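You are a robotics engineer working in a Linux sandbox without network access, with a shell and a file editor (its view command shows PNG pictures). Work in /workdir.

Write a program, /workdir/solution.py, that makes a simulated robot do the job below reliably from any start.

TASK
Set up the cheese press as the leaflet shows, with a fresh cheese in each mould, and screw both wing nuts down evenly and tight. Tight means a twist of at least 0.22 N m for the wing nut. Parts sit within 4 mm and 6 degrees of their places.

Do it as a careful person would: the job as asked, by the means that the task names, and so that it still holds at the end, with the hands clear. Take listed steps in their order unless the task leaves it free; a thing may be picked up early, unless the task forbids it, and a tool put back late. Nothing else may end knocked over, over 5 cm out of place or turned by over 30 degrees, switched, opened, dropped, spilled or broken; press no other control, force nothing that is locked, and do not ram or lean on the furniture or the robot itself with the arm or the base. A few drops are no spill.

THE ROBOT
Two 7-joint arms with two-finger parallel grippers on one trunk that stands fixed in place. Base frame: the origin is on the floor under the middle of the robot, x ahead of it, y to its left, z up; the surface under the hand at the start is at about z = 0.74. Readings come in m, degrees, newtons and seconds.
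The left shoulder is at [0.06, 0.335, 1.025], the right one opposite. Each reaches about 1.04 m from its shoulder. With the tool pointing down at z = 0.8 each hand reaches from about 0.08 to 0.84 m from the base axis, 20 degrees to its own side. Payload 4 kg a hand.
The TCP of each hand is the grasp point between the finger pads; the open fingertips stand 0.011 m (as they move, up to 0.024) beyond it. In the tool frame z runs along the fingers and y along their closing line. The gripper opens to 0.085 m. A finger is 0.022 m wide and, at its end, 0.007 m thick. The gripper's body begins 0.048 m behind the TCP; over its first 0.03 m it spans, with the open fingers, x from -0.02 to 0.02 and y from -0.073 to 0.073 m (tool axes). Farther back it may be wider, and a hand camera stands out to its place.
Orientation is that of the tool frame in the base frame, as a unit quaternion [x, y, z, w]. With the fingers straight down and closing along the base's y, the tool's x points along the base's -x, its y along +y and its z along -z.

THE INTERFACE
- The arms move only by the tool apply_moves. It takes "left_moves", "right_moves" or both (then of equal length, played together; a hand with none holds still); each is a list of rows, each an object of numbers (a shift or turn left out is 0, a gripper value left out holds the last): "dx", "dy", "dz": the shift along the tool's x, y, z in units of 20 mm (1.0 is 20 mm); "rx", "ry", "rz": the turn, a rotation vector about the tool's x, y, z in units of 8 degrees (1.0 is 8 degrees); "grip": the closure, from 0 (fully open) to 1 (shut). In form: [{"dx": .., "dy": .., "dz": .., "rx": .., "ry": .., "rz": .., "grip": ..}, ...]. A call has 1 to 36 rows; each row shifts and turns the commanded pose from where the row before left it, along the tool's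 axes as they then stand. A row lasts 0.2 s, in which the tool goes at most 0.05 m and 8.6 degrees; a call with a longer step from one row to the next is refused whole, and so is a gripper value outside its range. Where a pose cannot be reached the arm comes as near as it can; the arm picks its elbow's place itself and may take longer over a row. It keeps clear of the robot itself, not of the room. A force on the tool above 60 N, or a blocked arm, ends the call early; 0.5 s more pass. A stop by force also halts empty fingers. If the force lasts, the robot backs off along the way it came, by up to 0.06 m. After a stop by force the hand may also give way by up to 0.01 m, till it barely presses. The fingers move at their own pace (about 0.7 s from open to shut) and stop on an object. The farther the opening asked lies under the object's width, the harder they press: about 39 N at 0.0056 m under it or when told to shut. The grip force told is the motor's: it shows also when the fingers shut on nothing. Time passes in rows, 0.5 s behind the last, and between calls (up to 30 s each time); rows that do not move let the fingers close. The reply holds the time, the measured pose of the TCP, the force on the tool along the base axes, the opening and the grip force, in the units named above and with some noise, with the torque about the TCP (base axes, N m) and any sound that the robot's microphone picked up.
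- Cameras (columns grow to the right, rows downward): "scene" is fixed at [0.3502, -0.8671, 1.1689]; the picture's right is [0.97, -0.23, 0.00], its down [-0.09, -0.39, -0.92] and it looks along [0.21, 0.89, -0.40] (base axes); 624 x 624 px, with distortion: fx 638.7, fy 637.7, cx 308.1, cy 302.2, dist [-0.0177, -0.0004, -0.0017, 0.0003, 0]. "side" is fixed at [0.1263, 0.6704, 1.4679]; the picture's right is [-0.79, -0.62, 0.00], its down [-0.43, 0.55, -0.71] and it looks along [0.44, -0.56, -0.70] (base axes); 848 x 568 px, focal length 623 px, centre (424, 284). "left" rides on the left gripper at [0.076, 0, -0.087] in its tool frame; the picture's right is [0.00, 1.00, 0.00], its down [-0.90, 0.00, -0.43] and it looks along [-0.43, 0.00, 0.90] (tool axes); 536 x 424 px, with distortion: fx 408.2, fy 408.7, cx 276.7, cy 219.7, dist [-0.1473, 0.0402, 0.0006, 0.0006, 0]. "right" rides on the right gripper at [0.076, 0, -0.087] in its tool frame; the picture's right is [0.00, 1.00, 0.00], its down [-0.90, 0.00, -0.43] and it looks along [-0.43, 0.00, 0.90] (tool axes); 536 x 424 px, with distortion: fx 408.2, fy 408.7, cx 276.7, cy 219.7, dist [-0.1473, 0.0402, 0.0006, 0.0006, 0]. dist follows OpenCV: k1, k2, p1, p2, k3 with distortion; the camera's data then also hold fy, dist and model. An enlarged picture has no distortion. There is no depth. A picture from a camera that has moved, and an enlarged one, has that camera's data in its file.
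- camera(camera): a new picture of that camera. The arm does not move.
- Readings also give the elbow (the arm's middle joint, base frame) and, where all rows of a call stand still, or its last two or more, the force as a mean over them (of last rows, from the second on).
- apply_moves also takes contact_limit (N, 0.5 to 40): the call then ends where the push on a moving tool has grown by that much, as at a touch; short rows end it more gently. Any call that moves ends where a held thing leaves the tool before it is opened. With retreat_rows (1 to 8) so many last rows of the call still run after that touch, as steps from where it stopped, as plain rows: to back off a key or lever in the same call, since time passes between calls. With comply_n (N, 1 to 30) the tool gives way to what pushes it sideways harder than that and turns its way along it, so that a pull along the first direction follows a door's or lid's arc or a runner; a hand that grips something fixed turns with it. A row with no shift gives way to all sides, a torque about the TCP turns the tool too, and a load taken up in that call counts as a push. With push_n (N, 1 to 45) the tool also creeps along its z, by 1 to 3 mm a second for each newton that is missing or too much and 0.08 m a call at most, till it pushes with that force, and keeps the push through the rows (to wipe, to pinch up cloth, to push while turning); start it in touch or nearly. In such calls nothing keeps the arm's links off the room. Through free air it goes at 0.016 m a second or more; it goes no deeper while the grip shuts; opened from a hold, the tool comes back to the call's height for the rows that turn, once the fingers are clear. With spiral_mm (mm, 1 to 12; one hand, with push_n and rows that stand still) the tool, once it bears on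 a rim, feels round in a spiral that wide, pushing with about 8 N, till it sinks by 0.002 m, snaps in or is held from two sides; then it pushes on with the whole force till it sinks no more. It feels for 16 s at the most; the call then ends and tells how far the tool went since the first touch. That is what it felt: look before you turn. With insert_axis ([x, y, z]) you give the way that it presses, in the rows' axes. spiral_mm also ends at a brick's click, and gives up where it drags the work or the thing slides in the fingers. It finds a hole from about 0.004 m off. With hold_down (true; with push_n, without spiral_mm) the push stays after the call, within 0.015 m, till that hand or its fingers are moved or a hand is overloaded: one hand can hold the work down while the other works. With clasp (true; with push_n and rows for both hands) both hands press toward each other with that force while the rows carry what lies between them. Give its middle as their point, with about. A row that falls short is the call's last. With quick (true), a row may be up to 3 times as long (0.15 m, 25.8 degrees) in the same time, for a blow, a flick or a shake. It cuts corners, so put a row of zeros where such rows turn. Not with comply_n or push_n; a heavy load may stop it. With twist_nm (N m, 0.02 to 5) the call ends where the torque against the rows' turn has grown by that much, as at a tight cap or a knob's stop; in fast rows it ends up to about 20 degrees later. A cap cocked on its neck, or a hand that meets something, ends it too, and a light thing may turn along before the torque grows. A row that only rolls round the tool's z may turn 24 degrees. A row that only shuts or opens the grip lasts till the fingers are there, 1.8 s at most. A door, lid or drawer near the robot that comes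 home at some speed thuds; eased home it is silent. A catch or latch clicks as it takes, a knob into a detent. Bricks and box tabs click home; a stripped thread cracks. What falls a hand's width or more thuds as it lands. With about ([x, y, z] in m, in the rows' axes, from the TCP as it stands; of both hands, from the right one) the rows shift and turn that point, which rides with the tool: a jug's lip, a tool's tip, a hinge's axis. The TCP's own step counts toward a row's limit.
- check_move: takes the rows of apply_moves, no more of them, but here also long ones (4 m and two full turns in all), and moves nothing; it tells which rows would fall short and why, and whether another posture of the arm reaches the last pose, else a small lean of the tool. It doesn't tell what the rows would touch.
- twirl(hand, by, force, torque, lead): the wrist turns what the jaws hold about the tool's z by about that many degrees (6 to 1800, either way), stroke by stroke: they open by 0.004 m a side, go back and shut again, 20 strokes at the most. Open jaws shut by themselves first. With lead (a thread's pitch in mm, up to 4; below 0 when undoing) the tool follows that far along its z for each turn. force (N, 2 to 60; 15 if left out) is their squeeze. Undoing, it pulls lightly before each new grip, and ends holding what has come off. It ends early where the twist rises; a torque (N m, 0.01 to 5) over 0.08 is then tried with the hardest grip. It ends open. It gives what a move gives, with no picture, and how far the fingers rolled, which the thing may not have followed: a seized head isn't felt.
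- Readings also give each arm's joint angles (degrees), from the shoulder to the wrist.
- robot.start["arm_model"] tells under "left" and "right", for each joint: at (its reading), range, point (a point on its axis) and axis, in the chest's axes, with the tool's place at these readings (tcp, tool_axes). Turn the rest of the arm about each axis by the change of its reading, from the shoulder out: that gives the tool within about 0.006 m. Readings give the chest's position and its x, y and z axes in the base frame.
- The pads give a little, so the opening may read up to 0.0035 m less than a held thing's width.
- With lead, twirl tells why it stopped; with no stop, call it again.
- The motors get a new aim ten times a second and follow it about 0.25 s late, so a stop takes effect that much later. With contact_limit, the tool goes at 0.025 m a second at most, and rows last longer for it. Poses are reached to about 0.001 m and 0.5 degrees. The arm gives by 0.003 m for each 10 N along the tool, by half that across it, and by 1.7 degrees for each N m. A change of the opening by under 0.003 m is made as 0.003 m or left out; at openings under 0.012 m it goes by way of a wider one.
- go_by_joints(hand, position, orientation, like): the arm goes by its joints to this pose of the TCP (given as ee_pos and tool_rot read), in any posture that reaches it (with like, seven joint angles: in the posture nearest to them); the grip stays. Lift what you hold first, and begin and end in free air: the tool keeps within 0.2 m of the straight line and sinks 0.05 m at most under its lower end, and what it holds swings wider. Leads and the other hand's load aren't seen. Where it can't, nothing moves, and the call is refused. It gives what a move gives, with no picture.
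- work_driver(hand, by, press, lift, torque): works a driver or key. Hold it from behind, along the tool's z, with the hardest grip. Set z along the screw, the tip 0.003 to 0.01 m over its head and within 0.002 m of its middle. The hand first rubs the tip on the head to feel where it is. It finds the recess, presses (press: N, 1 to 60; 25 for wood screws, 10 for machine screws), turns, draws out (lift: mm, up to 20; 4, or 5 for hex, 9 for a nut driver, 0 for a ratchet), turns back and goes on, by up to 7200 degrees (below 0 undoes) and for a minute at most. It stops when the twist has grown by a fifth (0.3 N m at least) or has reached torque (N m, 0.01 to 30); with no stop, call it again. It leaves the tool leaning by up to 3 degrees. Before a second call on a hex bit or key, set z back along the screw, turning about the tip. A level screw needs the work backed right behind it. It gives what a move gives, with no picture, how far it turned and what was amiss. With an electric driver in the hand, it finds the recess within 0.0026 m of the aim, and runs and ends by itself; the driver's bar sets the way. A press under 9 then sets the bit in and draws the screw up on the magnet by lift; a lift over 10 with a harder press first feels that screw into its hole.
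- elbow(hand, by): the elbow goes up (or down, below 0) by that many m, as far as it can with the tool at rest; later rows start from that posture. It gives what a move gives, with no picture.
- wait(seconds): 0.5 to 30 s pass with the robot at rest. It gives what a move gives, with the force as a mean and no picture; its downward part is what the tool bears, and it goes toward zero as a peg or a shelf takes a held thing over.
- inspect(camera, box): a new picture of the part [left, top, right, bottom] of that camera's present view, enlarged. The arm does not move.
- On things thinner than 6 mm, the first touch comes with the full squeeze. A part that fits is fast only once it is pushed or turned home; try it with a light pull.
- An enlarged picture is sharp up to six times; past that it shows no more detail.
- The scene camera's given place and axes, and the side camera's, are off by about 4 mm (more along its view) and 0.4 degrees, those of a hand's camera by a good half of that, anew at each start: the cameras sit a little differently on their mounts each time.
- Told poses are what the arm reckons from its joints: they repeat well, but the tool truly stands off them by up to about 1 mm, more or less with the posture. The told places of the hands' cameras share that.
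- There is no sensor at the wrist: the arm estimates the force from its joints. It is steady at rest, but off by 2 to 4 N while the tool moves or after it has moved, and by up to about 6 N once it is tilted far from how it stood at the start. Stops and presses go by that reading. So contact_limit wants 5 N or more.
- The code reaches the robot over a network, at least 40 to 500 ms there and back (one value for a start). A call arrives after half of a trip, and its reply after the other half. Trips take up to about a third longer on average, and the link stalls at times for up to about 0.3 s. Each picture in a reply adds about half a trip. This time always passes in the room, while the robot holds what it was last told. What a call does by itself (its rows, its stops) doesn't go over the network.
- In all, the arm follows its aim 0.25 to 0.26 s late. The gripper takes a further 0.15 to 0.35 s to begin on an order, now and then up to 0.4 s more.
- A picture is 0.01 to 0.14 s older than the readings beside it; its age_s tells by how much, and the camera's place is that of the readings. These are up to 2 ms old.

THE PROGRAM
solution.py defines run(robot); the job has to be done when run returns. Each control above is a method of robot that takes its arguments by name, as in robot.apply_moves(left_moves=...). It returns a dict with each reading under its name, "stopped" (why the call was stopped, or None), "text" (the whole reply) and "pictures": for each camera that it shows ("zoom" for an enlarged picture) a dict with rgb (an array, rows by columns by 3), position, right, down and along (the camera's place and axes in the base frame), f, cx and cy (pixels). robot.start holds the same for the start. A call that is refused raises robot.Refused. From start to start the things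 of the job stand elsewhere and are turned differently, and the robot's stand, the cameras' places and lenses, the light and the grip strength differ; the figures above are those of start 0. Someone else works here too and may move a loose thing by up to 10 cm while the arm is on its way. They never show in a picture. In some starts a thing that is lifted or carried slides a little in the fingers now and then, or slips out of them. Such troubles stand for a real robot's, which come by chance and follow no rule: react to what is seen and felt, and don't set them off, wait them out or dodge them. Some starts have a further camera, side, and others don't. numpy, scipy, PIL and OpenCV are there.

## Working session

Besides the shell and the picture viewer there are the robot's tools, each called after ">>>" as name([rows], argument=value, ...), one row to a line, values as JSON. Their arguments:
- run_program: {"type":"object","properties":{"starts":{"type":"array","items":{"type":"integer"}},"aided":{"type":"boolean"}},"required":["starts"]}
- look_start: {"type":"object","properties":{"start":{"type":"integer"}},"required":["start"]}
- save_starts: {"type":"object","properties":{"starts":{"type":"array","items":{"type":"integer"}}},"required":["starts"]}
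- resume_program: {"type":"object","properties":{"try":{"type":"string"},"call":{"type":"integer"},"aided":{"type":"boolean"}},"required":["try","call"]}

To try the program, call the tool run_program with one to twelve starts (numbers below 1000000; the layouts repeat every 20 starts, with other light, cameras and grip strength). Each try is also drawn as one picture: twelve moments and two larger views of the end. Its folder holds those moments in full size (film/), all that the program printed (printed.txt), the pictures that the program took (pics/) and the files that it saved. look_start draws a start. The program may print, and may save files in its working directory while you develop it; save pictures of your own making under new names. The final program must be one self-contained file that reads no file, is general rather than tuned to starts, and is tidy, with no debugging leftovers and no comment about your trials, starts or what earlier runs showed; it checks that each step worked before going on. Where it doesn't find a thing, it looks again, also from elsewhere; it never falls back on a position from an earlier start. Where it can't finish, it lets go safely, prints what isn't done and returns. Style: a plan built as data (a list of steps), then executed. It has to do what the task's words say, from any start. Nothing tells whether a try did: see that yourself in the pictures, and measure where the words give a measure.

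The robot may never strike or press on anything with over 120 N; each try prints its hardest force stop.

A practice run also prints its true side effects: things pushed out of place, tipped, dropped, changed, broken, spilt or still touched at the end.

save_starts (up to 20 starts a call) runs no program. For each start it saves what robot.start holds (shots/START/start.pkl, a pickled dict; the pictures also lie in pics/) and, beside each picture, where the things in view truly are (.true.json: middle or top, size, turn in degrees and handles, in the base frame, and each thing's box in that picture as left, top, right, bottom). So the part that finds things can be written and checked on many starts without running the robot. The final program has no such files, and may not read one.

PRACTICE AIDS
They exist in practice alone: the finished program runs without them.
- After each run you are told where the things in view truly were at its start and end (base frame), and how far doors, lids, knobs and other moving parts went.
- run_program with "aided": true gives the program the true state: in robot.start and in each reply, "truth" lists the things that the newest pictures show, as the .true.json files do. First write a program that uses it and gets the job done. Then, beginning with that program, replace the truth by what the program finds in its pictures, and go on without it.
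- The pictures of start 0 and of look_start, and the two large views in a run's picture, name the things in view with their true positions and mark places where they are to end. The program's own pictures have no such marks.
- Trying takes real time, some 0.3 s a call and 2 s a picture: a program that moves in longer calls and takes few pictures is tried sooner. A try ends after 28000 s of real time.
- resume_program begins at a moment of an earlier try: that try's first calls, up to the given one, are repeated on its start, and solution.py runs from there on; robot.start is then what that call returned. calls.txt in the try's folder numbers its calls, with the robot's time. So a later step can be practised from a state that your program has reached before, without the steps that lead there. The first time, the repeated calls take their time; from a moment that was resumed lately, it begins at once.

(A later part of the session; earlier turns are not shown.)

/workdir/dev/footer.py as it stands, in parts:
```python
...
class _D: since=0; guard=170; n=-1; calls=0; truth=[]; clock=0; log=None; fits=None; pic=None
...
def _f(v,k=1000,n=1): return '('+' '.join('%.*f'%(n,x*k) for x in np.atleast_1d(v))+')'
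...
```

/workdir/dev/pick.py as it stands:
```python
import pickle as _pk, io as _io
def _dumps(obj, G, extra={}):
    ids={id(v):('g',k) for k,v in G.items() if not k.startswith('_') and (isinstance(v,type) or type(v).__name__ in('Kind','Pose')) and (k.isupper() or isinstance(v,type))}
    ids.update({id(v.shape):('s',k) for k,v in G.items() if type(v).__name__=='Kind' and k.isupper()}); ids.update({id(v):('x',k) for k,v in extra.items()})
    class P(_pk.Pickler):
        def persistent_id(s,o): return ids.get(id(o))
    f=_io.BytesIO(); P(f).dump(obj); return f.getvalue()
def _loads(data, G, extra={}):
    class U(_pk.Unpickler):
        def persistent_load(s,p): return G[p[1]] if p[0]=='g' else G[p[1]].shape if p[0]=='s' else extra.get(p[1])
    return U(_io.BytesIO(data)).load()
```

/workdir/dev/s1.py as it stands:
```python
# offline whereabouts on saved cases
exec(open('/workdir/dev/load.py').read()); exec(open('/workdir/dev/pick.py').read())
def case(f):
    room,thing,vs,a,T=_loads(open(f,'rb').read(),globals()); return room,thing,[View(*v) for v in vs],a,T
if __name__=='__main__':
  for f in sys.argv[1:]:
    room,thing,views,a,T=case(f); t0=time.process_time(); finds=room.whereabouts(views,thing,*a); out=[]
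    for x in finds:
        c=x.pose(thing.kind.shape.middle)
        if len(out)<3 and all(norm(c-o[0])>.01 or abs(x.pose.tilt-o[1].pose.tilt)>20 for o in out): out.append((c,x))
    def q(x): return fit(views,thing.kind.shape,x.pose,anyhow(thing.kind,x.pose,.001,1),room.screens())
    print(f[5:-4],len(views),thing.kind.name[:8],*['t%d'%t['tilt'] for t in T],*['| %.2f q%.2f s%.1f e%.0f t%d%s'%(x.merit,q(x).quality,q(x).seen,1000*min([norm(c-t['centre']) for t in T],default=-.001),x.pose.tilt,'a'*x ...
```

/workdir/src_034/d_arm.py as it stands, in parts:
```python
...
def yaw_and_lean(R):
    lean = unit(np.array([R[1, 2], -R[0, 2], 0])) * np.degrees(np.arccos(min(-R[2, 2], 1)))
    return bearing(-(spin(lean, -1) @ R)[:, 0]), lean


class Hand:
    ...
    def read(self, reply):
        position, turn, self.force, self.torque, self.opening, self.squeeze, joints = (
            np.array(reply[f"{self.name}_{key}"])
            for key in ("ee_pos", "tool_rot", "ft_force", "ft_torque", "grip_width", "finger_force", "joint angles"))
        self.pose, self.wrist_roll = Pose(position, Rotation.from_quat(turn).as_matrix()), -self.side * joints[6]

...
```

```bash
cd /workdir; cat src/h_job.py
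```

```text
# -------------------------------------------------------------------------------------- the job

# Where a part belongs: on which side, at which place in which part's frame, and by which parts it is aimed.
Seat = namedtuple("Seat", "kind side support at guides floors entry drop swing")

FORK, FORK_HEIGHT, FORK_PLAY, FORK_LEAD = 0.022, 0.007, 38.8, 12.0
WRIST_SWEEP = 135


class Job:
    """The steps of the job. After a Trouble, each can be taken up again from the state that it left."""

    def __init__(self, robot):
        self.pilot = Pilot(robot)
        self.room, self.hands = self.pilot.room, self.pilot.hands
        self.failures, self.misses = [], 0

    def planner(self, thing):
        return Planner(self.room, self.hands, thing, self.failures)

    def take_stock(self):
        for hand in self.hands:
            hand.rise(max(0, 1.09 - hand.aim.p[2]), 0.03)
            hand.calibrate()
        missing = self.pilot.search([thing for thing in self.room.things if not thing.pose])
        names = [thing.kind.name for thing in missing if thing.kind is not LEAFLET]
        if names:
            raise GiveUp("nowhere to be seen: " + ", ".join(names))
        self.room.add_rods()

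    # ---- picking up

    def choose(self, seat):
        """The next carry toward the seat: of a part that is in the way, or else of the one that is easiest."""
        carries = [self.planner(thing).next_carry(self.goal_of(seat)) for thing in self.room.loose(seat.kind) if thing.pose]
        if not any(carries):
            raise GiveUp(f"no hand can get at the {seat.kind.name}")
        return min(filter(None, carries), key=lambda carry: (carry.thing.last_seen is None, carry.cost))

    def pick_up(self, carry):
        """Takes the part, unless a close look shows it too far off for the grip that was planned."""
        hand, thing, grip, jaws = carry.hand, carry.thing, carry.grip, carry.grip.jaws
        rest, tool = thing.rest, carry.pick @ grip.tool
        self.failures.append(tool)
        vantage = self.pilot.vantage(hand, tool.shifted(APPROACH * Z), [thing], OVER_PARTS, jaws.opening)
        self.pilot.travel(hand, vantage, jaws.opening)
        if thing.awry:
            self.pilot.examine([hand.look()[0]], thing)
        else:
            self.pilot.locate([hand.look()[0]], thing, 0.007, 10)
        part = likest(thing.kind, thing.pose, carry.pick, rest)
        if thing.rest is not rest or norm(part.p - carry.pick.p) > 0.007 or norm(turn_of(part.R.T @ carry.pick.R)) > 9:
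            self.failures.pop()
            return False
        tool = part @ grip.tool
        self.pilot.come_over(hand, tool)
        if hand.feel(tool, 8) > 0.002:
            raise Trouble(f"the fingers met something on their way to the {thing.kind.name}")
        if not hand.grasp(jaws):
            width = hand.opening
            hand.open_to(jaws.opening)
            if width < jaws.width / 2:
                raise Missing(thing)
            raise Trouble(f"the fingers shut to {width / MM:.1f} mm on the {thing.kind.name}")
        hand.load = Load(thing, grip, grip.tool.inverse().shifted(hand.pose.local(tool.p) * (1, 0, 1)))
        thing.lose()
        self.failures.pop()
        hand.rise(APPROACH)
        return True

    # ---- putting down

    def goal_of(self, seat):
        support = self.room.part(seat.support, seat.side).pose
        return Goal(support @ Pose(seat.at), UPRIGHT, seat.entry, seat.drop, seat.swing, True)

    def line_up(self, hand, goal, seat):
        """Looks at the part and its seat together, from above each of the seat's floors, and corrects the goal."""
        turn, views = self.goal_of(seat).pose.inverse() @ goal.pose, []
        for floor in seat.floors:
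            hover = resting_pose(goal, hand.load.pose).shifted((goal.entry + HOVER) * Z)
            guides = [self.room.nearest(kind, hover.p) for kind in seat.guides]
            self.pilot.travel(hand, self.pilot.vantage(hand, hover, guides, floor))
            view, tool = hand.look()
            if not self.pilot.check_hold(hand, view, tool):
                raise Trouble(f"the {seat.kind.name} is not made out between the fingers")
            views.append(view)
            for guide in guides:
                self.pilot.locate(views, guide)
            goal = goal._replace(pose=self.goal_of(seat).pose @ turn)
        return goal

    def nudged(self, pose, hand):
        """After a miss, the aim is varied a little; the crossbar's about the rod that the camera sees."""
        if self.misses == 1:
            return pose
        if hand.load.thing.kind is BAR and self.misses < 4:
            rod = self.room.nearest(ROD_END, hand.pose(hand.mount.p))
            return pose.turned(0.45 * (-1) ** self.misses * Z, rod.pose.p)
        return pose.shifted(0.001 * spin(Z, 120 * self.misses)[:, 0])

    def lower(self, hand, goal):
        """Feels the part down into place, and sees on the way that it has not caught on an edge; gives the last view."""
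        kind, rest = hand.load.thing.kind, resting_pose(goal, hand.load.pose)
        self.pilot.come_over(hand, rest)
        stages = [(goal.entry - 0.007, 0.003), (0, 0.006)] if goal.entry > 0.015 else [(0, 0.003 if goal.fine else 0.006)]
        for height, allowed in stages:
            if hand.feel(rest.shifted((height - 0.0006) * Z)) > 0.0022 and kind in (WASHER, NUT) and goal.fine:
                hand.wriggle()
                rod = self.room.nearest(ROD_END, goal.pose.p)
                self.room.place(rod, rod.pose.shifted(level(hand.pose(hand.load.pose.p) - rod.pose.p)))
            view, tool = hand.look()
            self.pilot.check_hold(hand, view, tool)
            above = ((tool @ hand.load.pose)(kind.shape.skin) - goal.pose(kind.shape.skin))[:, 2] - goal.drop - height
            if above.max() > allowed:
                raise Trouble(f"the {kind.name} stays {above.max() / MM:.1f} mm above its place")
            if kind is BAR and goal.fine and self.pilot.off_the_rods(view, tool @ hand.load.pose):
                raise Trouble("the crossbar is not on both rods")
        return view

    def centre(self, hand, view, side):
        """Shifts the held part within its play toward its place over the base, so that the plays do not add up."""
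        base = self.room.base
        found = fit([view], BASE.shape, base.pose, on_table(BASE, UPRIGHT, 0.005, 2), self.room.screens(base))
        off = level(found.pose(side * STACK * X) - hand.pose(hand.load.pose.p))
        if found.quality > CONVINCING and 0.001 < norm(off) < 0.007:
            centred = Pose(hand.pose.p + unit(off) * min(norm(off), 0.002), hand.aim.R)
            hand.rise(0.002)
            hand.feel(centred)

    def let_go(self, hand, goal):
        thing, grip, held = hand.load
        pose = levelled(hand.pose @ held, goal.rest)
        thing.pose = pose.shifted((goal.pose.p[2] - pose.p[2]) * Z)
        thing.rest, hand.load = goal.rest, None
        hand.open_to(grip.jaws.release)
        hand.rise(0.03)
        return thing

    def set_down(self, hand, goal):
        """Puts the held part on the table."""
        self.failures.append(resting_pose(goal, hand.load.pose))
        self.pilot.travel(hand, resting_pose(goal, hand.load.pose).shifted((OVER_PARTS - TABLE) * Z))
        self.pilot.check_hold(hand, *hand.look())
        self.lower(hand, goal)
        self.failures.pop()
        self.let_go(hand, goal)

    def seated(self, thing, seat):
        """Counts a loose part to the press if it sits in the seat."""
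        place = self.goal_of(seat).pose
        if not thing.pose or norm(level(thing.pose.p - place.p)) > 0.0045:
            return False
        turn = wrap(thing.pose.yaw - place.yaw, thing.kind.period) if thing.kind.period and not seat.swing else 0
        if abs(thing.pose.p[2] - place.p[2]) > 0.003 or max(abs(turn), thing.pose.tilt) > 5:
            return False
        thing.pose = Pose.flat(*thing.pose.p[:2], place.p[2], likest(thing.kind, thing.pose, place).yaw)
        thing.rest, thing.awry = UPRIGHT, False
        self.room.add_to_press(thing)
        return True

    def confirm(self, hand, thing, seat):
        """Sees that the part which was let go sits in its place; if it seems not to, looks from another side too."""
        self.pilot.travel(hand, self.pilot.vantage(hand, hand.aim, [thing], TABLE))
        views, expected = [hand.look()[0]], thing.pose
        with contextlib.suppress(Missing):
            self.pilot.examine(views, thing)
            if self.seated(thing, seat):
                return
        thing.pose, thing.rest, thing.awry = expected, UPRIGHT, False
        views.append(self.pilot.look_closely(thing, 130 if yaw_and_lean(hand.aim.R)[0] < 0 else 230))
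        self.pilot.examine(views, thing)
        if not self.seated(thing, seat):
            raise Trouble(f"the {thing.kind.name} does not sit in its place")

    def fit_part(self, seat):
        """Brings a part to its seat, by way of the table if it has to be turned or to change hands."""
        for _ in range(10):
            hand = next((hand for hand in self.hands if hand.load), None)
            if hand:
                thing, grip, held = hand.load
                _, goal = self.planner(thing).best_goal(hand, grip, held, [self.goal_of(seat)])
                if not goal or self.misses >= 4:
                    goal = self.planner(thing).spot_for_load(hand)
            else:
                parts = self.room.loose(seat.kind)
                if self.pilot.search([thing for thing in parts if not thing.pose]):
                    raise GiveUp(f"a {seat.kind.name} is nowhere to be seen")
                if any(self.seated(thing, seat) for thing in parts):
                    return
                carry = self.choose(seat)
                hand, goal, self.misses = carry.hand, carry.goal, 0
                if not self.pick_up(carry):
                    continue
            if not goal.fine:
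                self.set_down(hand, goal)
                continue
            self.misses += 1
            goal = self.line_up(hand, goal, seat)
            view = self.lower(hand, goal._replace(pose=self.nudged(goal.pose, hand)))
            if seat.kind in (BOARD, MOULD, PUSHER):
                self.centre(hand, view, seat.side)
            if not seat.swing:
                return self.confirm(hand, self.let_go(hand, goal), seat)
            hand.screw_on(seat.swing)
            return self.room.add_to_press(self.let_go(hand, goal))
        raise Trouble(f"the {seat.kind.name} gets no nearer to its place")

    # ---- screwing down

    def fork_pose(self, hand, nut):
        """The nearly shut fingers astride the nut's wings, with room for a long turn of the wrist."""
        hub = nut.pose.p + (FORK_HEIGHT + 0.006) * Z
        poses = [hand.leaned(Pose(hub + (fingertip(FORK) - 0.006) * Z, pointing(nut.pose.yaw - FORK_LEAD + half)), hub)
                 for half in (0, 180)]
        return max(poses, key=lambda pose: (hand.heading(pose) - WRIST_SWEEP) % 360)

    def stroke(self, nut, degrees, pace, twist):
        """Drives the nut round by at most so many degrees; gives the twist that stopped it (or 0) and the turn."""
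        hand = min(self.hands, key=lambda hand: max(0.68, norm(hand.arm(self.fork_pose(hand, nut)))) + 0.001 * hand.parked)
        self.pilot.travel(hand, self.fork_pose(hand, nut).shifted(0.024 * Z), FORK)
        self.pilot.locate([hand.look()[0]], nut, 0.004, 25)
        fork = self.fork_pose(hand, nut)
        if hand.feel(fork) > 0.003:
            raise Trouble("the fingers do not get astride the wing nut")
        slack = FORK_PLAY - FORK_LEAD
        degrees = min(degrees, hand.heading(fork) + WRIST_SWEEP - slack)
        hand.play(hand.roll(slack - 6, 8))
        free = hand.torque[2]
        stopped = hand.play(hand.roll(degrees + 6, pace), twist_nm=twist)
        loaded = hand.torque[2]
        rolled = wrap(yaw_and_lean(fork.R)[0] - yaw_and_lean(hand.pose.R)[0] - 150) + 150
        turned = max(0, rolled - slack)
        nut.pose = nut.pose.turned(-turned * Z).shifted(-turned / 360 * THREAD_PITCH * Z)
        eased = hand.roll(-12, 6)
        hand.play(eased + hand.way(eased[-1], eased[-1].shifted(0.024 * Z), step=0.012))
        return loaded - (free + hand.torque[2]) / 2 if stopped else 0.0, turned

    def run_down(self, side):
        """Spins a nut down to just above its washer."""
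        nut, height = self.room.part(NUT, side), self.room.part(WASHER, side).pose.p[2] + 0.0046
        while (degrees := (nut.pose.p[2] - height) / THREAD_PITCH * 360) > 30:
            twist, _ = self.stroke(nut, degrees, 20, 0.6)
            if twist:
                raise Trouble("the wing nut met a twist on its way down")

    def tighten(self, degrees, pace, twist, give, times):
        """Drives the nuts by turns, till each has so many times borne most of the twist and given way only so far."""
        firm = {side: [] for side in BOTH}
        for _ in range(16):
            for side, twists in firm.items():
                borne, turned = self.stroke(self.room.part(NUT, side), degrees, pace, twist)
                if borne > 0.6 * twist and turned < give:
                    twists.append(borne)
            if all(len(twists) >= times for twists in firm.values()):
                return print("twist at the nuts: " + ", ".join(f"{max(twists):.2f} N m" for twists in firm.values()))
        raise GiveUp("the wing nuts do not get tight")

    def stand_clear(self):
        for hand in self.hands:
            self.pilot.park(hand)

    # ---- when something goes wrong

    def recover(self, trouble):
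        """Backs off from the work, and forgets what has turned out wrong."""
        for hand in self.hands:
            if hand.load and isinstance(trouble, Slipped):
                thing, grip, held = hand.load
                thing.lose((hand.pose @ held).p)
                hand.load = None
                hand.open_to(grip.jaws.opening)
            if not hand.parked and not isinstance(trouble, Missing):
                hand.rise(0.04)
        if isinstance(trouble, Missing) and trouble.thing.fitted:
            self.pilot.find_press()
        elif isinstance(trouble, Missing):
            trouble.thing.lose()

    def perform(self, step, setbacks):
        trouble = None
        for _ in range(TRIES):
            try:
                if trouble:
                    self.recover(trouble)
                return step.action(self, *step.details)
            except setbacks as setback:
                trouble = setback
                print(f"{step.words}: {trouble}")
        raise GiveUp(f"it went wrong {TRIES} times")

    def put_load_down(self):
        for hand in self.hands:
            if hand.load:
                self.set_down(hand, self.planner(hand.load.thing).spot_for_load(hand))
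        self.stand_clear()


# ------------------------------------------------------------------------------------- the plan

Step = namedtuple("Step", "words action details")

TRIES = 12
SIDES = {-1: "right ", 0: "", 1: "left "}


def fittings(kind, sides, support, x, z, entry, guides=None, floors=(TABLE,), drop=0, swing=0):
    """The steps that fit a part on each side, with the lengths in millimetres."""
    return [Step(f"fit the {SIDES[side]}{kind.name}", Job.fit_part, [
        Seat(kind, side, support, (side * x * MM, 0, z * MM), guides or [support], floors, entry * MM, drop * MM, swing)])
        for side in sides]


MIDDLE, BOTH = (0,), (-1, 1)
PLAN = [
    Step("find the parts", Job.take_stock, []),
    *fittings(PAN, MIDDLE, BASE, x=0, z=26, entry=8, floors=(OVER_PRESS, TABLE)),
    *fittings(BOARD, MIDDLE, PAN, x=0, z=4, entry=16),
    *fittings(MOULD, BOTH, BOARD, x=46, z=8, entry=5),
    *fittings(CHEESE, BOTH, MOULD, x=0, z=0, entry=27, drop=23),
    *fittings(FOLLOWER, BOTH, MOULD, x=0, z=44, entry=6),
    *fittings(PUSHER, BOTH, FOLLOWER, x=0, z=12, entry=19),
    *fittings(BAR, MIDDLE, BASE, x=0, z=124, entry=34, guides=[BASE, ROD_END]),
    *fittings(WASHER, BOTH, ROD_END, x=0, z=-14, entry=8, drop=6, guides=[BAR, ROD_END]),
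    *fittings(NUT, BOTH, ROD_END, x=0, z=-3.4, entry=4, swing=120, guides=[WASHER, ROD_END]),
    *[Step(f"run the {SIDES[side]}wing nut down", Job.run_down, [side]) for side in BOTH],
    Step("draw both nuts snug", Job.tighten, [100, 3, 0.35, 180, 1]),
    Step("tighten both nuts", Job.tighten, [40, 1.2, 0.62, 18, 2]),
    Step("take the hands away", Job.stand_clear, []),
]


def run(robot):
    job, setbacks = Job(robot), (Trouble, robot.Refused)
    for number, step in enumerate(PLAN):
        try:
            job.perform(step, setbacks)
        except GiveUp as reason:
            print(f"Giving up: {reason}. Not done: " + "; ".join(left.words for left in PLAN[number:]))
            with contextlib.suppress(GiveUp):
                job.perform(Step("let go", Job.put_load_down, []), setbacks)
            return
    print("The press is set up and both wing nuts are tight.")
```

```bash
cd /workdir; ls runs | tail -14; cat dev/build.py; ls dev; cat dev/footer.py 2>/dev/null
```

```text
034_start6
034_start9
035_start41
035_start42
035_start43
035_start45
035_start47
035_start48
035_start49
035_start50
035_start51
035_start54
035_start56
035_start59
import sys, glob, base64, zlib
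src=''.join(open(f).read() for f in sorted(glob.glob('/workdir/src/*.py')))
a=dict(x.split('=') for x in sys.argv[1:] if '=' in x)
if 'final' not in sys.argv:
    resume={}
    for item in filter(None,a.get('resume','').split(',')):
        run,call=item.split(':'); line=[l for l in open(f'/workdir/runs/{run}/calls.txt') if l.split()[0]==call][0]
        resume[float(line.split()[1])]=(int(call),base64.b64encode(zlib.compress(open(f'/workdir/runs/{run}/state_{call}.pkl','rb').read())))
    src+='\n'+open('/workdir/dev/pick.py').read()+open('/workdir/dev/footer.py').read()+'_STOP=%s\n_RESUME=%r\n'%(a.get('stop',99),resume)
    if 'extra' in a: src+=open(a['extra']).read()
compile(src,'s','exec'); open('/workdir/solution.py','w').write(src)
build.py
c1.py
c2.py
c3.py
c4.py
c5.py
c6.py
c7.py
c8.py
chaos.py
e1.py
e10.py
e11.py
e12.py
e13.py
e14.py
e15.py
e16.py
e17.py
e2.py
e20.py
e20a.py
e3.py
e4.py
e5.py
e6.py
e7.py
e8.py
e9.py
eo.py
fits.py
footer.py
g1.py
g2.py
g3.py
lib0.py
lib1.py
load.py
m1.png
m2.png
m3.png
mont.py
mounts.pkl
n2.py
n3.py
ortho.py
p1.py
p2.py
pick.py
pv.py
q1.py
q2.py
qs.py
qt.py
r1.py
s1.py
s2.py
s3.py
s4.py
s5.py
s6.py
s7.py
s8.py
sn.py
sub.py
survey.py
sv.py
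t1.py
t2.py
t3.py
t4.py
t5.py
t6.py
t7.py
t8.py
v1.py
v2.py
vis.py
x1.py
x2.py
x3.py
x4.py


# ================= development footer =================
import sys as _sys, time as _time, traceback as _tb, os as _os
_NAME={BASE:'cheese press base',PAN:'whey pan',BOARD:'draining board',MOULD:'cheese mould',CHEESE:'fresh cheese',FOLLOWER:'follower',PUSHER:'pusher block',WASHER:'washer',BAR:'crossbar',NUT:'wing nut',ROD_END:'cheese press base'}
class _D: since=0; guard=170; n=-1; calls=0; truth=[]; clock=0; log=None; fits=None; pic=None
def _say(*a): print(_D.calls,'%.0fs'%_D.clock,*a,file=_D.log,flush=True)
def _f(v,k=1000,n=1): return '('+' '.join('%.*f'%(n,x*k) for x in np.atleast_1d(v))+')'
class _Robot:
    def __init__(s,r): s.r,s.start,s.Refused=r,r.start,r.Refused
    def __getattr__(s,name):
        def call(**kw):
            _D.calls+=1; _D.since+=1
            if _D.since>_D.guard: _say('GUARD'); print('GUARD'); raise _Stop
            try: r=getattr(s.r,name)(**kw)
            except s.Refused as e: _say('REFUSED',e); raise
            _D.clock=r.get('clock',_D.clock); _D.reply=r
            if 'truth' in r: _D.truth=r['truth']
            if r.get('pictures') and name!='apply_moves': k,p=list(r['pictures'].items())[0]; _D.n+=1; _D.pic=(_D.n,k,{a:b for a,b in p.items() if a!='rgb'})
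            if r.get('stopped'):
                h='left' if 'left_moves' in kw else 'right'; _say('   stop',r['stopped'][:95].replace('the force on the tool changed by as much as was asked','CONTACT').split(';')[0],'F',r[h+'_ft_force'],'Tz',r[h+'_ft_torque'][2])
            for k in r:
                if any(w in k for w in('sound','hear','micro')): _say('   SOUND',k,r[k])
            return r
        return call
def _err(kind,pose):
    T=[t for t in _D.truth if t['name']==_NAME.get(kind)]
    if not T: return '',None
    if kind is ROD_END:
        t=T[0]; c=min((Pose.flat(*t['centre'][:2],TABLE,t['yaw'])(np.array([s*ROD,0,ROD_TOP])) for s in(-1,1)),key=lambda c:norm(c-pose.p)); return 'err'+_f(pose.p-c),t
    c=pose(kind.shape.bounds.mean(0)); t=min(T,key=lambda t:norm(c-t['centre'])); yaw=bearing(pose.R[:,2])+90 if pose.tilt>60 else pose.yaw
    return 'err'+_f(c-t['centre'])+(' dyaw %.1f'%wrap(yaw-t['yaw'],180) if kind.period else '')+' tilt %.1f/%d'%(pose.tilt,t['tilt']),t
_fit=fit
def fit(views,shape,guess,free,screens=()):
    F=_fit(views,shape,guess,free,screens); who=_sys._getframe(1).f_code.co_name; kind=[k for k in _NAME if k.shape is shape]
    if who not in('take_stock','whereabouts'):
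        e,t=_err(kind[0],F.pose) if kind else ('',None)
        _say('  ','#%d'%_D.n,who,kind[0].name if kind else 'pads','q %.2f seen %.2f doubt %.2f dist %.0f'%(F.quality,F.seen,F.doubt*1000,norm(views[0].camera.p-guess.p)*1000),'moved',_f(F.pose.p-guess.p),_f(turn_of(F.pose.R@guess.R.T),1),e)
        _pk.dump(_dumps(dict(who=who,pic=_D.pic,camera=views[0].camera,vscreens=views[0].screens,shape=shape,guess=guess,free=free,screens=list(screens),fit=F,truth=t),globals()),_D.fits); _D.fits.flush()
    return F
def _wrap(cls,name,before=None,after=None):
    f=getattr(cls,name)
    def g(s,*a,**k):
        if before: before(s,*a,**k)
        r=f(s,*a,**k)
        if after: after(s,r,*a,**k)
        return r
    setattr(cls,name,g)
def _tool(t): y,l=yaw_and_lean(t.R); return '%s yaw %.0f lean %.0f'%(_f(t.p,1000,0),y,norm(l))
_wrap(Job,'pick_up',lambda s,c:_say(' pick',c.thing.kind.name,c.hand.name,'cost %.1f'%c.cost,_tool(c.pick@c.grip.tool),'->',_tool(resting_pose(c.goal,c.grip.tool.inverse())),'fine' if c.goal.fine else 'table'),lambda s,r,c:_say('   held' if r else '   replan',c.hand.opening,c.hand.squeeze))
_wrap(Hand,'feel',None,lambda s,r,g,*a:_say('   feel off',_f(s.pose.p-g.p),'rot',_f(turn_of(s.pose.R@g.R.T),1),'F',s.force))
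_wrap(Job,'stroke',None,lambda s,r,nut,*a:_say(' stroke y %.0f'%(nut.pose.p[1]*1000),_f(a,1),'z %.2f'%(nut.pose.p[2]*1000),'twist %.2f turned %.0f'%r,_err(NUT,nut.pose)[0]))
_wrap(Job,'recover',lambda s,t:_say('TROUBLE',type(t).__name__,t))
_wrap(Room,'take_stock',None,lambda s,r,views,wanted,*a:_say(' stock',*['%s:%s'%(t.kind.name[:6],_err(t.kind,t.pose)[0][3:].split(')')[0]+')' if t.pose else 'NONE') for t in wanted]))
def _save(job,r,step,*a):
    if step in PLAN:
        i=PLAN.index(step); _D.since=0; _D.guard=250 if i>14 else 170; _say('DONE',i,step.words,'cpu %.0f'%_time.process_time()); open('state_%d.pkl'%_D.calls,'wb').write(_dumps((i+1,job),globals(),{'robot':job.hands[0].robot}))
        if i>=_STOP: raise _Stop
class _Stop(Exception): pass
_wrap(Job,'perform',None,_save)
_run=run
def run(robot):
    global Job,PLAN
    np.set_printoptions(precision=1,suppress=True); _D.log=open('log.txt','w'); _D.fits=open('fits.pkl','wb'); robot=_Robot(robot)
    try:
        if _RESUME and robot.start['clock']>1:
            import zlib,base64; _D.calls,blob=_RESUME[min(_RESUME,key=lambda c:abs(c-robot.start['clock']))]; _D.truth=robot.start.get('truth',[])
            first,job=_loads(zlib.decompress(base64.b64decode(blob)),globals(),{'robot':robot}); setbacks=(Trouble,robot.Refused)
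            for step in PLAN[first:]: job.perform(step,setbacks)
        else: _run(robot)
    except _Stop: pass
    except Exception: _say(_tb.format_exc()); print(_tb.format_exc()[-900:])
_wrap(View,'__init__',lambda s,picture,*a:setattr(s,'picture',picture))
def _stray(s,r,views,thing,*a):
    T=[t for t in _D.truth if t['name']==_NAME.get(thing.kind) and not any(o.kind is thing.kind and o is not thing and norm(o.middle-t['centre'])<.012 for o in s.known())]; out=[]
    for f in r:
        c=f.pose(thing.kind.shape.middle)
        if len(out)<3 and all(norm(c-o[0])>.01 or abs(f.pose.tilt-o[1].pose.tilt)>20 for o in out): out.append((c,f))
    _say(' stray',len(views),thing.kind.name,'truly',*['%s tilt %d'%(_f(np.array(t['centre']),1000,0),t['tilt']) for t in T],*['| %.2f e%.0f t%d%s'%(f.merit,1000*min([norm(c-t['centre']) for t in T],default=-.001),f.pose.tilt,'a'*f.awry) for c,f in out],'cpu %.0f'%(_time.process_time()-_D.t0))
    if len(views)<5: open('stray_%d.pkl'%_D.calls,'wb').write(_dumps((s,thing,[(v.picture,v.camera,v.screens) for v in views],a,T),globals()))
_wrap(Room,'whereabouts',lambda *a:setattr(_D,'t0',_time.process_time()),_stray)
_wrap(Job,'choose',lambda s,seat:any(t.awry or t.last_seen is not None and t.rest.tilt for t in s.room.loose(seat.kind)) and open('choose_%d.pkl'%_D.calls,'wb').write(_dumps((s,seat),globals(),{'robot':s.hands[0].robot})))
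_wrap(Hand,'settle_on',lambda s,aim,limits:_say('   short:',_D.reply['text'][-300:].replace('\n',' ')) if norm(s.pose.p-aim.p)>.006 and not limits else None)
_wrap(Job,'centre',lambda s,h,*a:setattr(_D,'p0',h.pose.p),lambda s,r,h,*a:_say(' centre',_f(h.pose.p-_D.p0)))
```

```bash
cd /workdir; cat runs/035_start51/printed.txt | tail -30; sed -n '328,345p' runs/035_start51/calls.txt | cut -c1-260; ls runs/035_start51 | head -60
```

```text
fit the draining board: the draining board is not where it was
fit the draining board: the draining board stays 4.4 mm above its place
fit the left wing nut: the left arm fell 30 mm short
fit the left wing nut: the left arm fell 17 mm short
fit the left wing nut: the left arm fell 25 mm short
fit the left wing nut: the left arm fell 26 mm short
fit the left wing nut: the left arm fell 26 mm short
fit the left wing nut: the left arm fell 26 mm short
fit the left wing nut: the left arm fell 33 mm short
fit the left wing nut: the left arm fell 33 mm short
fit the left wing nut: the left arm fell 34 mm short
fit the left wing nut: the left arm fell 32 mm short
fit the left wing nut: the left arm fell 35 mm short
fit the left wing nut: the left arm fell 35 mm short
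Giving up: it went wrong 12 times. Not done: fit the left wing nut; run the right wing nut down; run the left wing nut down; draw both nuts snug; tighten both nuts; take the hands away
328 656.6 s apply_moves
329 658.0 s apply_moves
330 662.8 s apply_moves
331 662.9 s camera
332 667.1 s apply_moves
333 668.9 s apply_moves
334 670.1 s apply_moves
335 671.5 s apply_moves
336 677.0 s apply_moves
337 678.4 s apply_moves
338 679.6 s apply_moves
339 680.8 s apply_moves
340 681.9 s apply_moves
341 683.1 s apply_moves
342 684.1 s apply_moves
343 685.1 s apply_moves
344 686.1 s apply_moves
345 687.1 s apply_moves
calls.txt
choose_316.pkl
film
film.png
fits.pkl
log.txt
pics
printed.txt
solution.py
state_101.pkl
state_117.pkl
state_136.pkl
state_155.pkl
state_169.pkl
state_183.pkl
state_203.pkl
state_223.pkl
state_241.pkl
state_256.pkl
state_272.pkl
state_28.pkl
state_304.pkl
state_46.pkl
state_84.pkl
stray_55.pkl
stray_60.pkl
```

```bash
cd /workdir; python - <<'E'
s=open('dev/footer.py').read()
s=s.replace("""            for k in r:
                if any(w in k""","""            if name in('apply_moves','elbow','go_by_joints'):
                h=kw.get('hand') or ('left' if 'left_moves' in kw else 'right'); print(_D.calls,name[:5],h,len(kw.get(h+'_moves',[])),_f(np.array(r[h+'_ee_pos']),1000,0),'yaw %.0f'%yaw_and_lean(Rotation.from_quat(r[h+'_tool_rot']).as_matrix())[0],_f(yaw_and_lean(Rotation.from_quat(r[h+'_tool_rot']).as_matrix())[1][:2],1,0),'q',r[h+'_joint angles'],'elbow',_f(np.array(r[h+'_elbow']),1000,0),file=_D.joints,flush=True)
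                if 'fell short' in r['text'] or 'falls short' in r['text']: print(r['text'],file=_D.joints,flush=True)
            for k in r:
                if any(w in k""")
s=s.replace("_D.fits=open('fits.pkl','wb');","_D.fits=open('fits.pkl','wb'); _D.joints=open('joints.txt','w');")
s=s.replace("_D.reply['text'][-300:]","_D.reply['text'][:1500]")
open('dev/footer.py','w').write(s)
E
python - <<'E'
import pickle
d=pickle.load(open('/workdir/shots/0/start.pkl','rb'))
import pprint; pprint.pprint(d['arm_model'],width=160)
E
grep -n "short" runs/035_start51/log.txt | head -3; sed -n '/^30[4-9]/,/^337/p' runs/035_start51/log.txt | grep -v '#' | cut -c1-200 | head -40
```

```text
{'left': {'at': [-3.52, 16.32, -36.67, 86.02, 9.69, 80.97, 146.34],
          'axis': [[0.0, 0.0, -1.0],
                   [-0.0614, 0.9981, 0.0],
                   [0.2805, 0.0173, 0.9597],
                   [0.5228, 0.8358, -0.1678],
                   [0.8225, -0.5463, -0.1582],
                   [0.553, 0.8332, -0.0017],
                   [-0.002, -0.0007, -1.0]],
          'point': [[0.06, 0.33, -0.1284],
                    [0.0597, 0.3354, 0.0],
                    [0.1183, 0.3454, 0.2019],
                    [0.174, 0.3437, 0.4049],
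                    [0.3421, 0.2245, 0.373],
                    [0.4291, 0.1665, 0.3562],
                    [0.4287, 0.1662, 0.1888]],
          'range': [[-175.0, 175.0], [-126.0, 126.0], [-175.0, 175.0], [2.0, 145.0], [-175.0, 175.0], [-117.0, 117.0], [-175.0, 175.0]],
          'slides': [False, False, False, False, False, False, False],
          'tcp': [0.4284, 0.1661, 0.0467],
          'tool_axes': [[-1.0, -0.0015, 0.002], [-0.0015, 1.0, -0.0007], [-0.002, -0.0007, -1.0]]},
 'right': {'at': [-38.38, 37.96, -81.55, 89.81, 37.65, 84.91, 135.19],
           'axis': [[0.0, 0.0, 1.0],
                    [0.6209, 0.7839, 0.0],
                    [-0.4822, 0.3819, -0.7884],
                    [-0.5201, 0.5994, 0.6084],
                    [-0.7065, -0.7022, 0.0878],
                    [-0.7049, 0.7093, -0.0001],
                    [-0.0007, -0.0006, 1.0]],
           'point': [[0.06, -0.33, -0.1284],
                     [0.0567, -0.3342, 0.0],
                     [0.1541, -0.4196, 0.1659],
                     [0.2523, -0.4961, 0.3356],
                     [0.3962, -0.3459, 0.3212],
                     [0.4709, -0.2714, 0.3119],
                     [0.4709, -0.2712, 0.1445]],
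           'range': [[-175.0, 175.0], [-126.0, 126.0], [-175.0, 175.0], [2.0, 145.0], [-175.0, 175.0], [-117.0, 117.0], [-175.0, 175.0]],
           'slides': [False, False, False, False, False, False, False],
           'tcp': [0.471, -0.2711, 0.0024],
           'tool_axes': [[-1.0, -0.0002, -0.0007], [-0.0002, 1.0, 0.0006], [0.0007, 0.0006, -1.0]]}}
303:336 677s    short: h: 0.0601 right_finger_force: 0.1 right_joint angles: [-81.5, 25.1, -88.7, 97.7, 25.4, 82.5, -10.8] right_elbow: [0.0741, -0.503, 1.408] left joints allow a turn about the tool's z of: [360.0, 0.0] chest position: [-0.0001, 0.0, 1.0248] chest axes: [[1.0, 0.0, 0.0], [0.0, 1.0, 0.0], [0.0, 0.0, 1.0]]
304:336 677s TROUBLE Trouble the left arm fell 30 mm short
305:337 678s    short: h: 0.0601 right_finger_force: 0.0 right_joint angles: [-81.5, 25.1, -88.7, 97.7, 25.4, 82.5, -10.8] right_elbow: [0.0741, -0.503, 1.408] left joints allow a turn about the tool's z of: [360.0, 0.0] chest position: [-0.0001, 0.0, 1.0248] chest axes: [[1.0, 0.0, 0.0], [0.0, 1.0, 0.0], [0.0, 0.0, 1.0]]
304 600s DONE 14 fit the right wing nut cpu 92
304 600s  pick wing nut right cost 21.3 (534 -325 762) yaw -102 lean 0 -> (327 -5 762) yaw -120 lean 0 table
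307 611s    feel off (-0.4 -0.1 -0.3) rot (-0.1 -0.1 -0.3) F [1.1 0.9 1.7]
310 616s    held 0.0476 38.1
313 624s    feel off (0.9 0.7 0.6) rot (0.0 0.3 -0.2) F [ 2.3 -0.3  0.4]
316 627s  pick wing nut left cost 12.2 (328 -4 762) yaw 60 lean 0 -> (355 -47 766) yaw 90 lean 62 table
320 641s    feel off (0.1 0.4 -0.7) rot (-0.0 0.3 0.2) F [-0.5 -1.9 -0.3]
323 646s    held 0.0468 36.8
326 655s    feel off (0.1 -0.1 -0.9) rot (0.1 -0.1 -0.1) F [-2.4 -2.8 -0.1]
329 658s  pick wing nut left cost 0.2 (355 -50 766) yaw 90 lean 0 -> (506 177 921) yaw -135 lean 0 fine
332 667s    feel off (-0.3 -0.4 -0.3) rot (0.0 -0.2 -0.3) F [ 0.4 -2.   0.1]
335 672s    held 0.0476 38.2
336 677s    short: h: 0.0601 right_finger_force: 0.1 right_joint angles: [-81.5, 25.1, -88.7, 97.7, 25.4, 82.5, -10.8] right_elbow: [0.0741, -0.503, 1.408] left joints allow a turn about the tool's z 
336 677s TROUBLE Trouble the left arm fell 30 mm short
337 678s    short: h: 0.0601 right_finger_force: 0.0 right_joint angles: [-81.5, 25.1, -88.7, 97.7, 25.4, 82.5, -10.8] right_elbow: [0.0741, -0.503, 1.408] left joints allow a turn about the tool's z 
```

```bash
cd /workdir; cat > dev/x5.py <<'E'
_D.guard=36
E
python dev/build.py resume=035_start51:304 stop=15 extra=dev/x5.py; cat dev/s7.py dev/s8.py
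```

```text
# benchmark of whereabouts: s7.py tag part nparts
__name__='x'; exec(open('/workdir/dev/s1.py').read())
tag,part,n=sys.argv[1],int(sys.argv[2]),int(sys.argv[3])
files=sorted(glob.glob('/workdir/runs/0*/stray_*.pkl'))
if len(sys.argv)>4: files=[f for f in files if any(a in f for a in sys.argv[4:])]
res={}
for f in files[part::n]:
    try: room,thing,views,a,T=case(f)
    except Exception as e: print(f,'ERR',e); continue
    t0=time.process_time(); finds=room.whereabouts(views,thing,*a); out=[]
    for x in finds:
        c=x.pose(thing.kind.shape.middle); t=min(T,key=lambda t:norm(c-t['centre']),default=None)
        out.append(dict(merit=x.merit,e=1000*norm(c-t['centre']) if t else 999,tilt=x.pose.tilt,ttilt=t['tilt'] if t else -1,awry=x.awry,c=c,pose=(x.pose.p,x.pose.R),extra=getattr(x,'extra',None)))
    there=[t for t in T if norm(level(a[0]-t['centre']))<a[1]+.01]
    res[f]=dict(kind=thing.kind.name,n=len(views),there=there,finds=out,cpu=time.process_time()-t0)
pickle.dump(res,open(f'/tmp/bench_{tag}_{part}.pkl','wb'))
import pickle,glob,sys,numpy as np
R={}
for f in glob.glob(f'/tmp/bench_{sys.argv[1]}_*.pkl'): R.update(pickle.load(open(f,'rb')))
def good(x,k):
    d=abs(x['tilt']-x['ttilt'])
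    if k in('mould','cheese','pusher block','washer','crossbar'): d=min(d,abs(180-x['tilt']-x['ttilt']))
    return x['e']<9 and d<18
rows=[]
for f,r in sorted(R.items(),key=lambda i:(i[1]['n'],i[1]['kind'],i[0])):
    g=max([x['merit'] for x in r['finds'] if good(x,r['kind'])],default=0); nearbad=max([x['merit'] for x in r['finds'] if not good(x,r['kind']) and x['e']<30],default=0); far=max([x['merit'] for x in r['finds'] if x['e']>=30],default=0)
    rows.append('%s%s %s n%d t%s %.2f/%.2f/%.2f'%('!' if r['there'] and g<=max(nearbad,far) else ' ',f[15:-4].replace('start','').replace('/stray',''),r['kind'][:4],r['n'],r['there'][0]['tilt'] if r['there'] else '-',g,nearbad,far))
for i in range(0,len(rows),4): print(' |'.join(x.ljust(40) for x in rows[i:i+4]))
print('cpu',np.mean([r['cpu'] for r in R.values()]),'bad',sum(x[0]=='!' for x in rows))
```

>>> resume_program(try="035_start51", call=304, aided=true)

```text
start 51: the program ran to its end; ended at 680 s after 36 calls; force stops 0; side effects: cp nut0 is still touched; picture: runs/036_start51/film.png
truly, at the start (base frame, m): cheese press base middle [0.505, 0.063, 0.819], turned -89.0 degrees; whey pan middle [0.365, 0.159, 0.75], turned -90.0 degrees; draining board middle [0.37, -0.04, 0.758], turned -90.0 degrees; cheese mould middle [0.38, 0.329, 0.765], turned 79.0 degrees; fresh cheese middle [0.464, 0.28, 0.762], turned -160.0 degrees; follower middle [0.617, 0.263, 0.755], turned -171.0 degrees; pusher block middle [0.291, -0.075, 0.755], turned 1.0 degrees; washer middle [0.491, -0.185, 0.759], turned -99.0 degrees; cheese mould middle [0.375, 0.463, 0.765], turned 19.0 degrees; fresh cheese middle [0.497, 0.361, 0.762], turned 101.0 degrees; follower middle [0.594, 0.428, 0.755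], turned -6.0 degrees; pusher block middle [0.336, -0.187, 0.755], turned 100.0 degrees; washer middle [0.483, -0.235, 0.759], turned -99.0 degrees; crossbar middle [0.762, -0.141, 0.75], turned 2.0 degrees; wing nut middle [0.537, -0.317, 0.749], turned -11.0 degrees; wing nut middle [0.416, -0.3, 0.749], turned 1.0 degrees
truly, at the end (base frame, m): cheese press base middle [0.505, 0.063, 0.819], turned -90.0 degrees; whey pan middle [0.506, 0.062, 0.776], turned -91.0 degrees; draining board middle [0.505, 0.062, 0.788], turned -91.0 degrees; cheese mould middle [0.505, 0.017, 0.803], turned 47.0 degrees; fresh cheese middle [0.505, 0.018, 0.8], turned 170.0 degrees; follower middle [0.505, 0.017, 0.837], turned 146.0 degrees; pusher block middle [0.505, 0.017, 0.849], turned 1.0 degrees; washer middle [0.505, 0.178, 0.886], turned -53.0 degrees; cheese mould middle [0.506, 0.107, 0.803], turned 48.0 degrees; fresh cheese middle [0.505, 0.108, 0.8], turned 72.0 degrees; follower middle [0.506, 0.107, 0.837], turned -37.0 degrees; pusher block middle [0.507, 0.107, 0.849], turned 131.0 degrees; washer middle [0.505, -0.052, 0.886], turned -82.0 degrees; crossbar middle [0.505, 0.063, 0.874], turned 90.0 degrees; wing nut middle [0.505, 0.178, 0.908], turned 135.0 degrees; wing nut middle [0.506, -0.052, 0.906], turned 61.0 degrees
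GUARD
```

```bash
cd /workdir; cat runs/036_start51/joints.txt | cut -c1-220; grep -v '#' runs/036_start51/log.txt | cut -c1-900 | tail -14
```

```text
305 apply right 20 (534 -326 818) yaw -102 (0 0) q [-35.2, 57.7, -65.2, 97.2, 57.5, 65.2, 30.2] elbow (343 -541 1254)
307 apply right 18 (536 -325 761) yaw -101 (0 0) q [-33.4, 62.8, -60.9, 98.7, 63.4, 60.2, 28.2] elbow (366 -542 1222)
308 apply right 1 (536 -325 762) yaw -101 (0 -0) q [-33.4, 62.7, -60.9, 98.8, 63.5, 60.1, 28.0] elbow (365 -541 1223)
309 apply right 3 (536 -325 762) yaw -101 (0 -0) q [-33.4, 62.7, -60.9, 98.8, 63.5, 60.1, 28.0] elbow (365 -541 1223)
310 apply right 4 (537 -325 797) yaw -101 (-0 -0) q [-34.6, 60.0, -64.1, 97.8, 60.3, 63.7, 30.0] elbow (352 -543 1240)
311 apply right 16 (327 -6 819) yaw -120 (0 0) q [14.1, 48.6, -58.4, 108.4, 51.8, 54.2, -37.4] elbow (365 -262 1307)
313 apply right 18 (326 -6 762) yaw -121 (-1 -1) q [18.4, 53.5, -51.9, 110.5, 59.7, 48.5, -44.9] elbow (381 -232 1279)
315 apply right 1 (327 -6 761) yaw -121 (-1 -1) q [18.4, 53.6, -51.7, 110.4, 59.7, 48.3, -45.3] elbow (381 -231 1278)
316 apply right 4 (327 -6 791) yaw -121 (-1 -1) q [16.8, 50.7, -54.6, 109.6, 55.5, 51.3, -42.2] elbow (371 -245 1296)
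317 apply right 18 (379 -440 1060) yaw -180 (0 -0) q [-82.2, 25.4, -89.5, 97.9, 25.7, 82.3, -10.7] elbow (72 -505 1408)
318 apply left 21 (326 -5 819) yaw 60 (0 -0) q [16.4, 48.3, -56.7, 106.6, 50.4, 54.4, 23.2] elbow (360 250 1308)
320 apply left 18 (328 -6 762) yaw 60 (0 -0) q [19.9, 53.4, -50.2, 108.4, 56.9, 47.7, 18.7] elbow (378 223 1280)
321 apply left 1 (328 -6 762) yaw 60 (0 -0) q [19.4, 53.8, -51.1, 108.4, 57.6, 48.2, 18.1] elbow (380 225 1277)
322 apply left 3 (328 -6 762) yaw 60 (0 -0) q [19.4, 53.8, -51.1, 108.4, 57.6, 48.2, 18.1] elbow (380 225 1277)
323 apply left 4 (328 -6 797) yaw 60 (0 -0) q [17.5, 50.5, -54.4, 107.3, 53.0, 51.9, 21.4] elbow (369 241 1297)
324 apply left 16 (356 -46 824) yaw 90 (-62 -0) q [-4.3, 58.7, -32.0, 130.6, 63.0, -38.1, 18.1] elbow (416 363 1246)
326 apply left 21 (351 -46 767) yaw 105 (-50 -10) q [11.9, 58.5, -23.2, 136.3, 31.9, -47.2, 26.4] elbow (411 262 1247)
328 apply left 1 (351 -46 767) yaw 105 (-50 -10) q [11.9, 58.5, -23.2, 136.3, 31.9, -47.2, 26.4] elbow (411 262 1247)
329 apply left 4 (351 -46 797) yaw 106 (-50 -9) q [9.5, 52.6, -26.8, 136.2, 33.0, -40.0, 21.0] elbow (389 281 1283)
330 apply left 13 (349 -47 820) yaw 91 (0 -0) q [33.7, 42.1, -29.8, 97.6, 27.0, 47.7, 13.6] elbow (296 180 1339)
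332 apply left 18 (348 -43 766) yaw 87 (0 -0) q [34.9, 47.1, -27.2, 100.3, 31.2, 40.4, 13.9] elbow (315 160 1313)
333 apply left 1 (348 -43 766) yaw 87 (0 -0) q [34.9, 47.1, -27.2, 100.3, 31.2, 40.4, 13.9] elbow (314 160 1314)
334 apply left 3 (348 -43 766) yaw 87 (0 -0) q [34.9, 47.1, -27.2, 100.3, 31.2, 40.4, 13.9] elbow (314 160 1314)
335 apply left 4 (348 -43 802) yaw 87 (0 -0) q [33.5, 43.7, -29.5, 99.2, 28.8, 45.0, 15.8] elbow (304 176 1331)
336 apply left 24 (488 159 933) yaw -135 (0 -0) q [24.8, 26.7, 4.5, 93.6, -2.0, 59.8, -65.2] elbow (234 255 1401)
338 apply left 3 (505 179 932) yaw -135 (0 -0) q [22.0, 27.8, 4.8, 91.8, -2.3, 60.6, -62.0] elbow (244 261 1397)
339 apply left 9 (505 178 922) yaw -135 (0 0) q [22.0, 28.6, 4.7, 92.4, -2.3, 59.2, -61.7] elbow (250 259 1394)
304 0s  pick wing nut right cost 21.3 (534 -325 762) yaw -102 lean 0 -> (327 -5 762) yaw -120 lean 0 table
307 611s    feel off (-0.3 -0.1 -0.3) rot (0.1 0.1 -0.3) F [ 1.3 -0.1  1. ]
310 616s    held 0.0476 37.4
313 624s    feel off (-0.6 0.2 0.3) rot (-0.2 0.3 0.2) F [ 1.6 -0.7  2.1]
316 627s  pick wing nut left cost 12.2 (326 -5 762) yaw 60 lean 0 -> (355 -47 766) yaw 90 lean 62 table
320 641s    feel off (0.0 0.0 -0.1) rot (0.2 -0.1 -0.2) F [-0.4 -2.3  0. ]
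323 646s    held 0.0468 37.2
326 655s    feel off (-0.3 0.4 0.3) rot (7.6 12.4 -0.2) F [-1.5 -1.7 -0.1]
329 658s  pick wing nut left cost 0.2 (350 -46 766) yaw 91 lean 0 -> (506 177 921) yaw -135 lean 0 fine
332 666s    feel off (-0.5 -0.1 -0.2) rot (0.2 -0.0 -0.1) F [-0.8 -1.5 -1.5]
335 670s    held 0.0476 38.1
339 680s    feel off (-0.1 -0.2 1.5) rot (-0.1 -0.1 0.0) F [ 0.6 -1.   1. ]
341 680s GUARD
```

```bash
cd /workdir; cat dev/sub.py; cat runs/035_start49/printed.txt; sed -n '/DONE 0/,$p' runs/035_start49/log.txt | cut -c1-220 | head -50; ls runs/035_start49/pics | tail -12; cat dev/pv.py
```

```text
def sub(path, old, new, count=1):
    path='/workdir/src/'+{'a':'a_geometry','b':'b_parts','c':'c_vision','d':'d_arm','e':'e_room','f':'f_planner','g':'g_pilot','h':'h_job'}[path]+'.py'
    s=open(path).read(); assert s.count(old)>=1, (path, old); assert count!=1 or s.count(old)==1, ('many',old); open(path,'w').write(s.replace(old,new))

def between(f,start,end,new):
    f='/workdir/src/'+[n for n in __import__('os').listdir('/workdir/src') if n.startswith(f+'_')][0]; a=open(f).read(); i=a.index(start); j=a.index(end,i); open(f,'w').write(a[:i]+new+a[j:])
fit the whey pan: the whey pan stays 16.9 mm above its place
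Giving up: there is no room to put the whey pan down. Not done: fit the whey pan; fit the draining board; fit the right mould; fit the left mould; fit the right cheese; fit the left cheese; fit the right follower; fit the left follower; fit the right pusher block; fit the left pusher block; fit the crossbar; fit the right washer; fit the left washer; fit the right wing nut; fit the left wing nut; run the right wing nut down; run the left wing nut down; draw both nuts snug; tighten both nuts; take the hands away
28 47s DONE 0 find the parts cpu 37
28 47s  pick whey pan left cost 0.4 (399 36 771) yaw 85 lean 0 -> (561 -49 797) yaw 97 lean 0 fine
31 84s    #12 locate whey pan q 0.62 seen 0.57 doubt 0.17 dist 200 moved (-1.0 -0.5 0.0) (0.0 0.0 0.5) err(-0.2 -0.1 0.0) dyaw 0.6 tilt 0.0/0
32 88s    feel off (-0.3 0.1 -0.4) rot (0.2 0.1 -0.0) F [ 1.3 -0.5  3.3]
35 92s    held 0.0029 29.7
37 96s    #13 check_hold whey pan q 0.69 seen 0.24 doubt 0.78 dist 156 moved (-0.6 1.5 0.4) (0.7 0.1 -0.2) err(-1.8 0.9 6.9) dyaw -0.3 tilt 0.8/5
37 96s    #13 check_hold whey pan q 0.79 seen 0.20 doubt 1.06 dist 156 moved (-0.7 2.1 5.4) (3.1 0.4 -0.2) err(-1.8 1.0 11.9) dyaw -0.2 tilt 3.2/5
37 96s    #13 locate base q 0.58 seen 0.40 doubt 0.20 dist 312 moved (-0.6 -0.6 0.0) (0.0 0.0 0.5) err(-1.7 0.3 0.5) dyaw 0.3 tilt 0.0/0
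39 100s    #14 check_hold whey pan q 0.64 seen 0.20 doubt 0.86 dist 154 moved (0.0 -0.6 0.2) (0.1 0.0 0.1) err(-1.0 0.5 9.8) dyaw 0.4 tilt 0.7/4
39 100s    #14 check_hold whey pan q 0.68 seen 0.23 doubt 1.31 dist 154 moved (0.1 0.3 1.0) (3.3 0.4 -0.0) err(-0.9 0.8 10.6) dyaw 0.3 tilt 3.9/4
39 100s    #14 locate base q 0.49 seen 0.14 doubt 0.44 dist 188 moved (0.7 0.9 0.0) (0.0 0.0 -0.6) err(-1.0 1.2 0.5) dyaw -0.3 tilt 0.0/0
39 100s    #14 locate base q 0.50 seen 0.14 doubt 0.48 dist 188 moved (0.1 0.8 0.0) (0.0 0.0 -0.0) err(-1.6 1.1 0.5) dyaw 0.3 tilt 0.0/0
39 100s    #14 locate base q 0.53 seen 0.56 doubt 0.18 dist 312 moved (-0.6 -0.9 0.0) (0.0 0.0 0.6) err(-1.6 0.3 0.5) dyaw 0.3 tilt 0.0/0
40 103s    stop stopped in row 8 (left hand): CONTACT F [-0.7, 1.5, 2.7] Tz 0.23
40 103s    feel off (-0.5 0.0 8.6) rot (0.3 0.4 0.1) F [-0.7  1.5  2.7]
41 103s    #15 check_hold whey pan q 0.57 seen 0.20 doubt 1.15 dist 153 moved (0.2 -0.5 0.0) (0.1 0.0 -0.0) err(-1.3 0.4 8.3) dyaw 0.4 tilt 0.5/0
41 103s    #15 check_hold whey pan q 0.64 seen 0.23 doubt 1.24 dist 153 moved (0.1 0.3 3.2) (2.9 0.4 -0.0) err(-1.3 0.6 11.5) dyaw 0.4 tilt 3.2/0
41 103s TROUBLE Trouble the whey pan stays 16.9 mm above its place
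032_right.json
032_right.png
035_right.json
035_right.png
039_left.json
039_left.png
047_left.json
047_left.png
049_left.json
049_left.png
052_left.json
052_left.png
# whole pictures by fit number:  pv.py run N N ...
exec(open('/workdir/dev/fits.py').read())
F=fits(sys.argv[1]); ims=[cv2.imread([d for d in F if d['n']==int(n)][0]['file']) for n in sys.argv[2:]]
while len(ims)%3: ims.append(ims[0]*0)
cv2.imwrite('/workdir/dev/m1.png',np.vstack([np.hstack(ims[i:i+3]) for i in range(0,len(ims),3)]))
```

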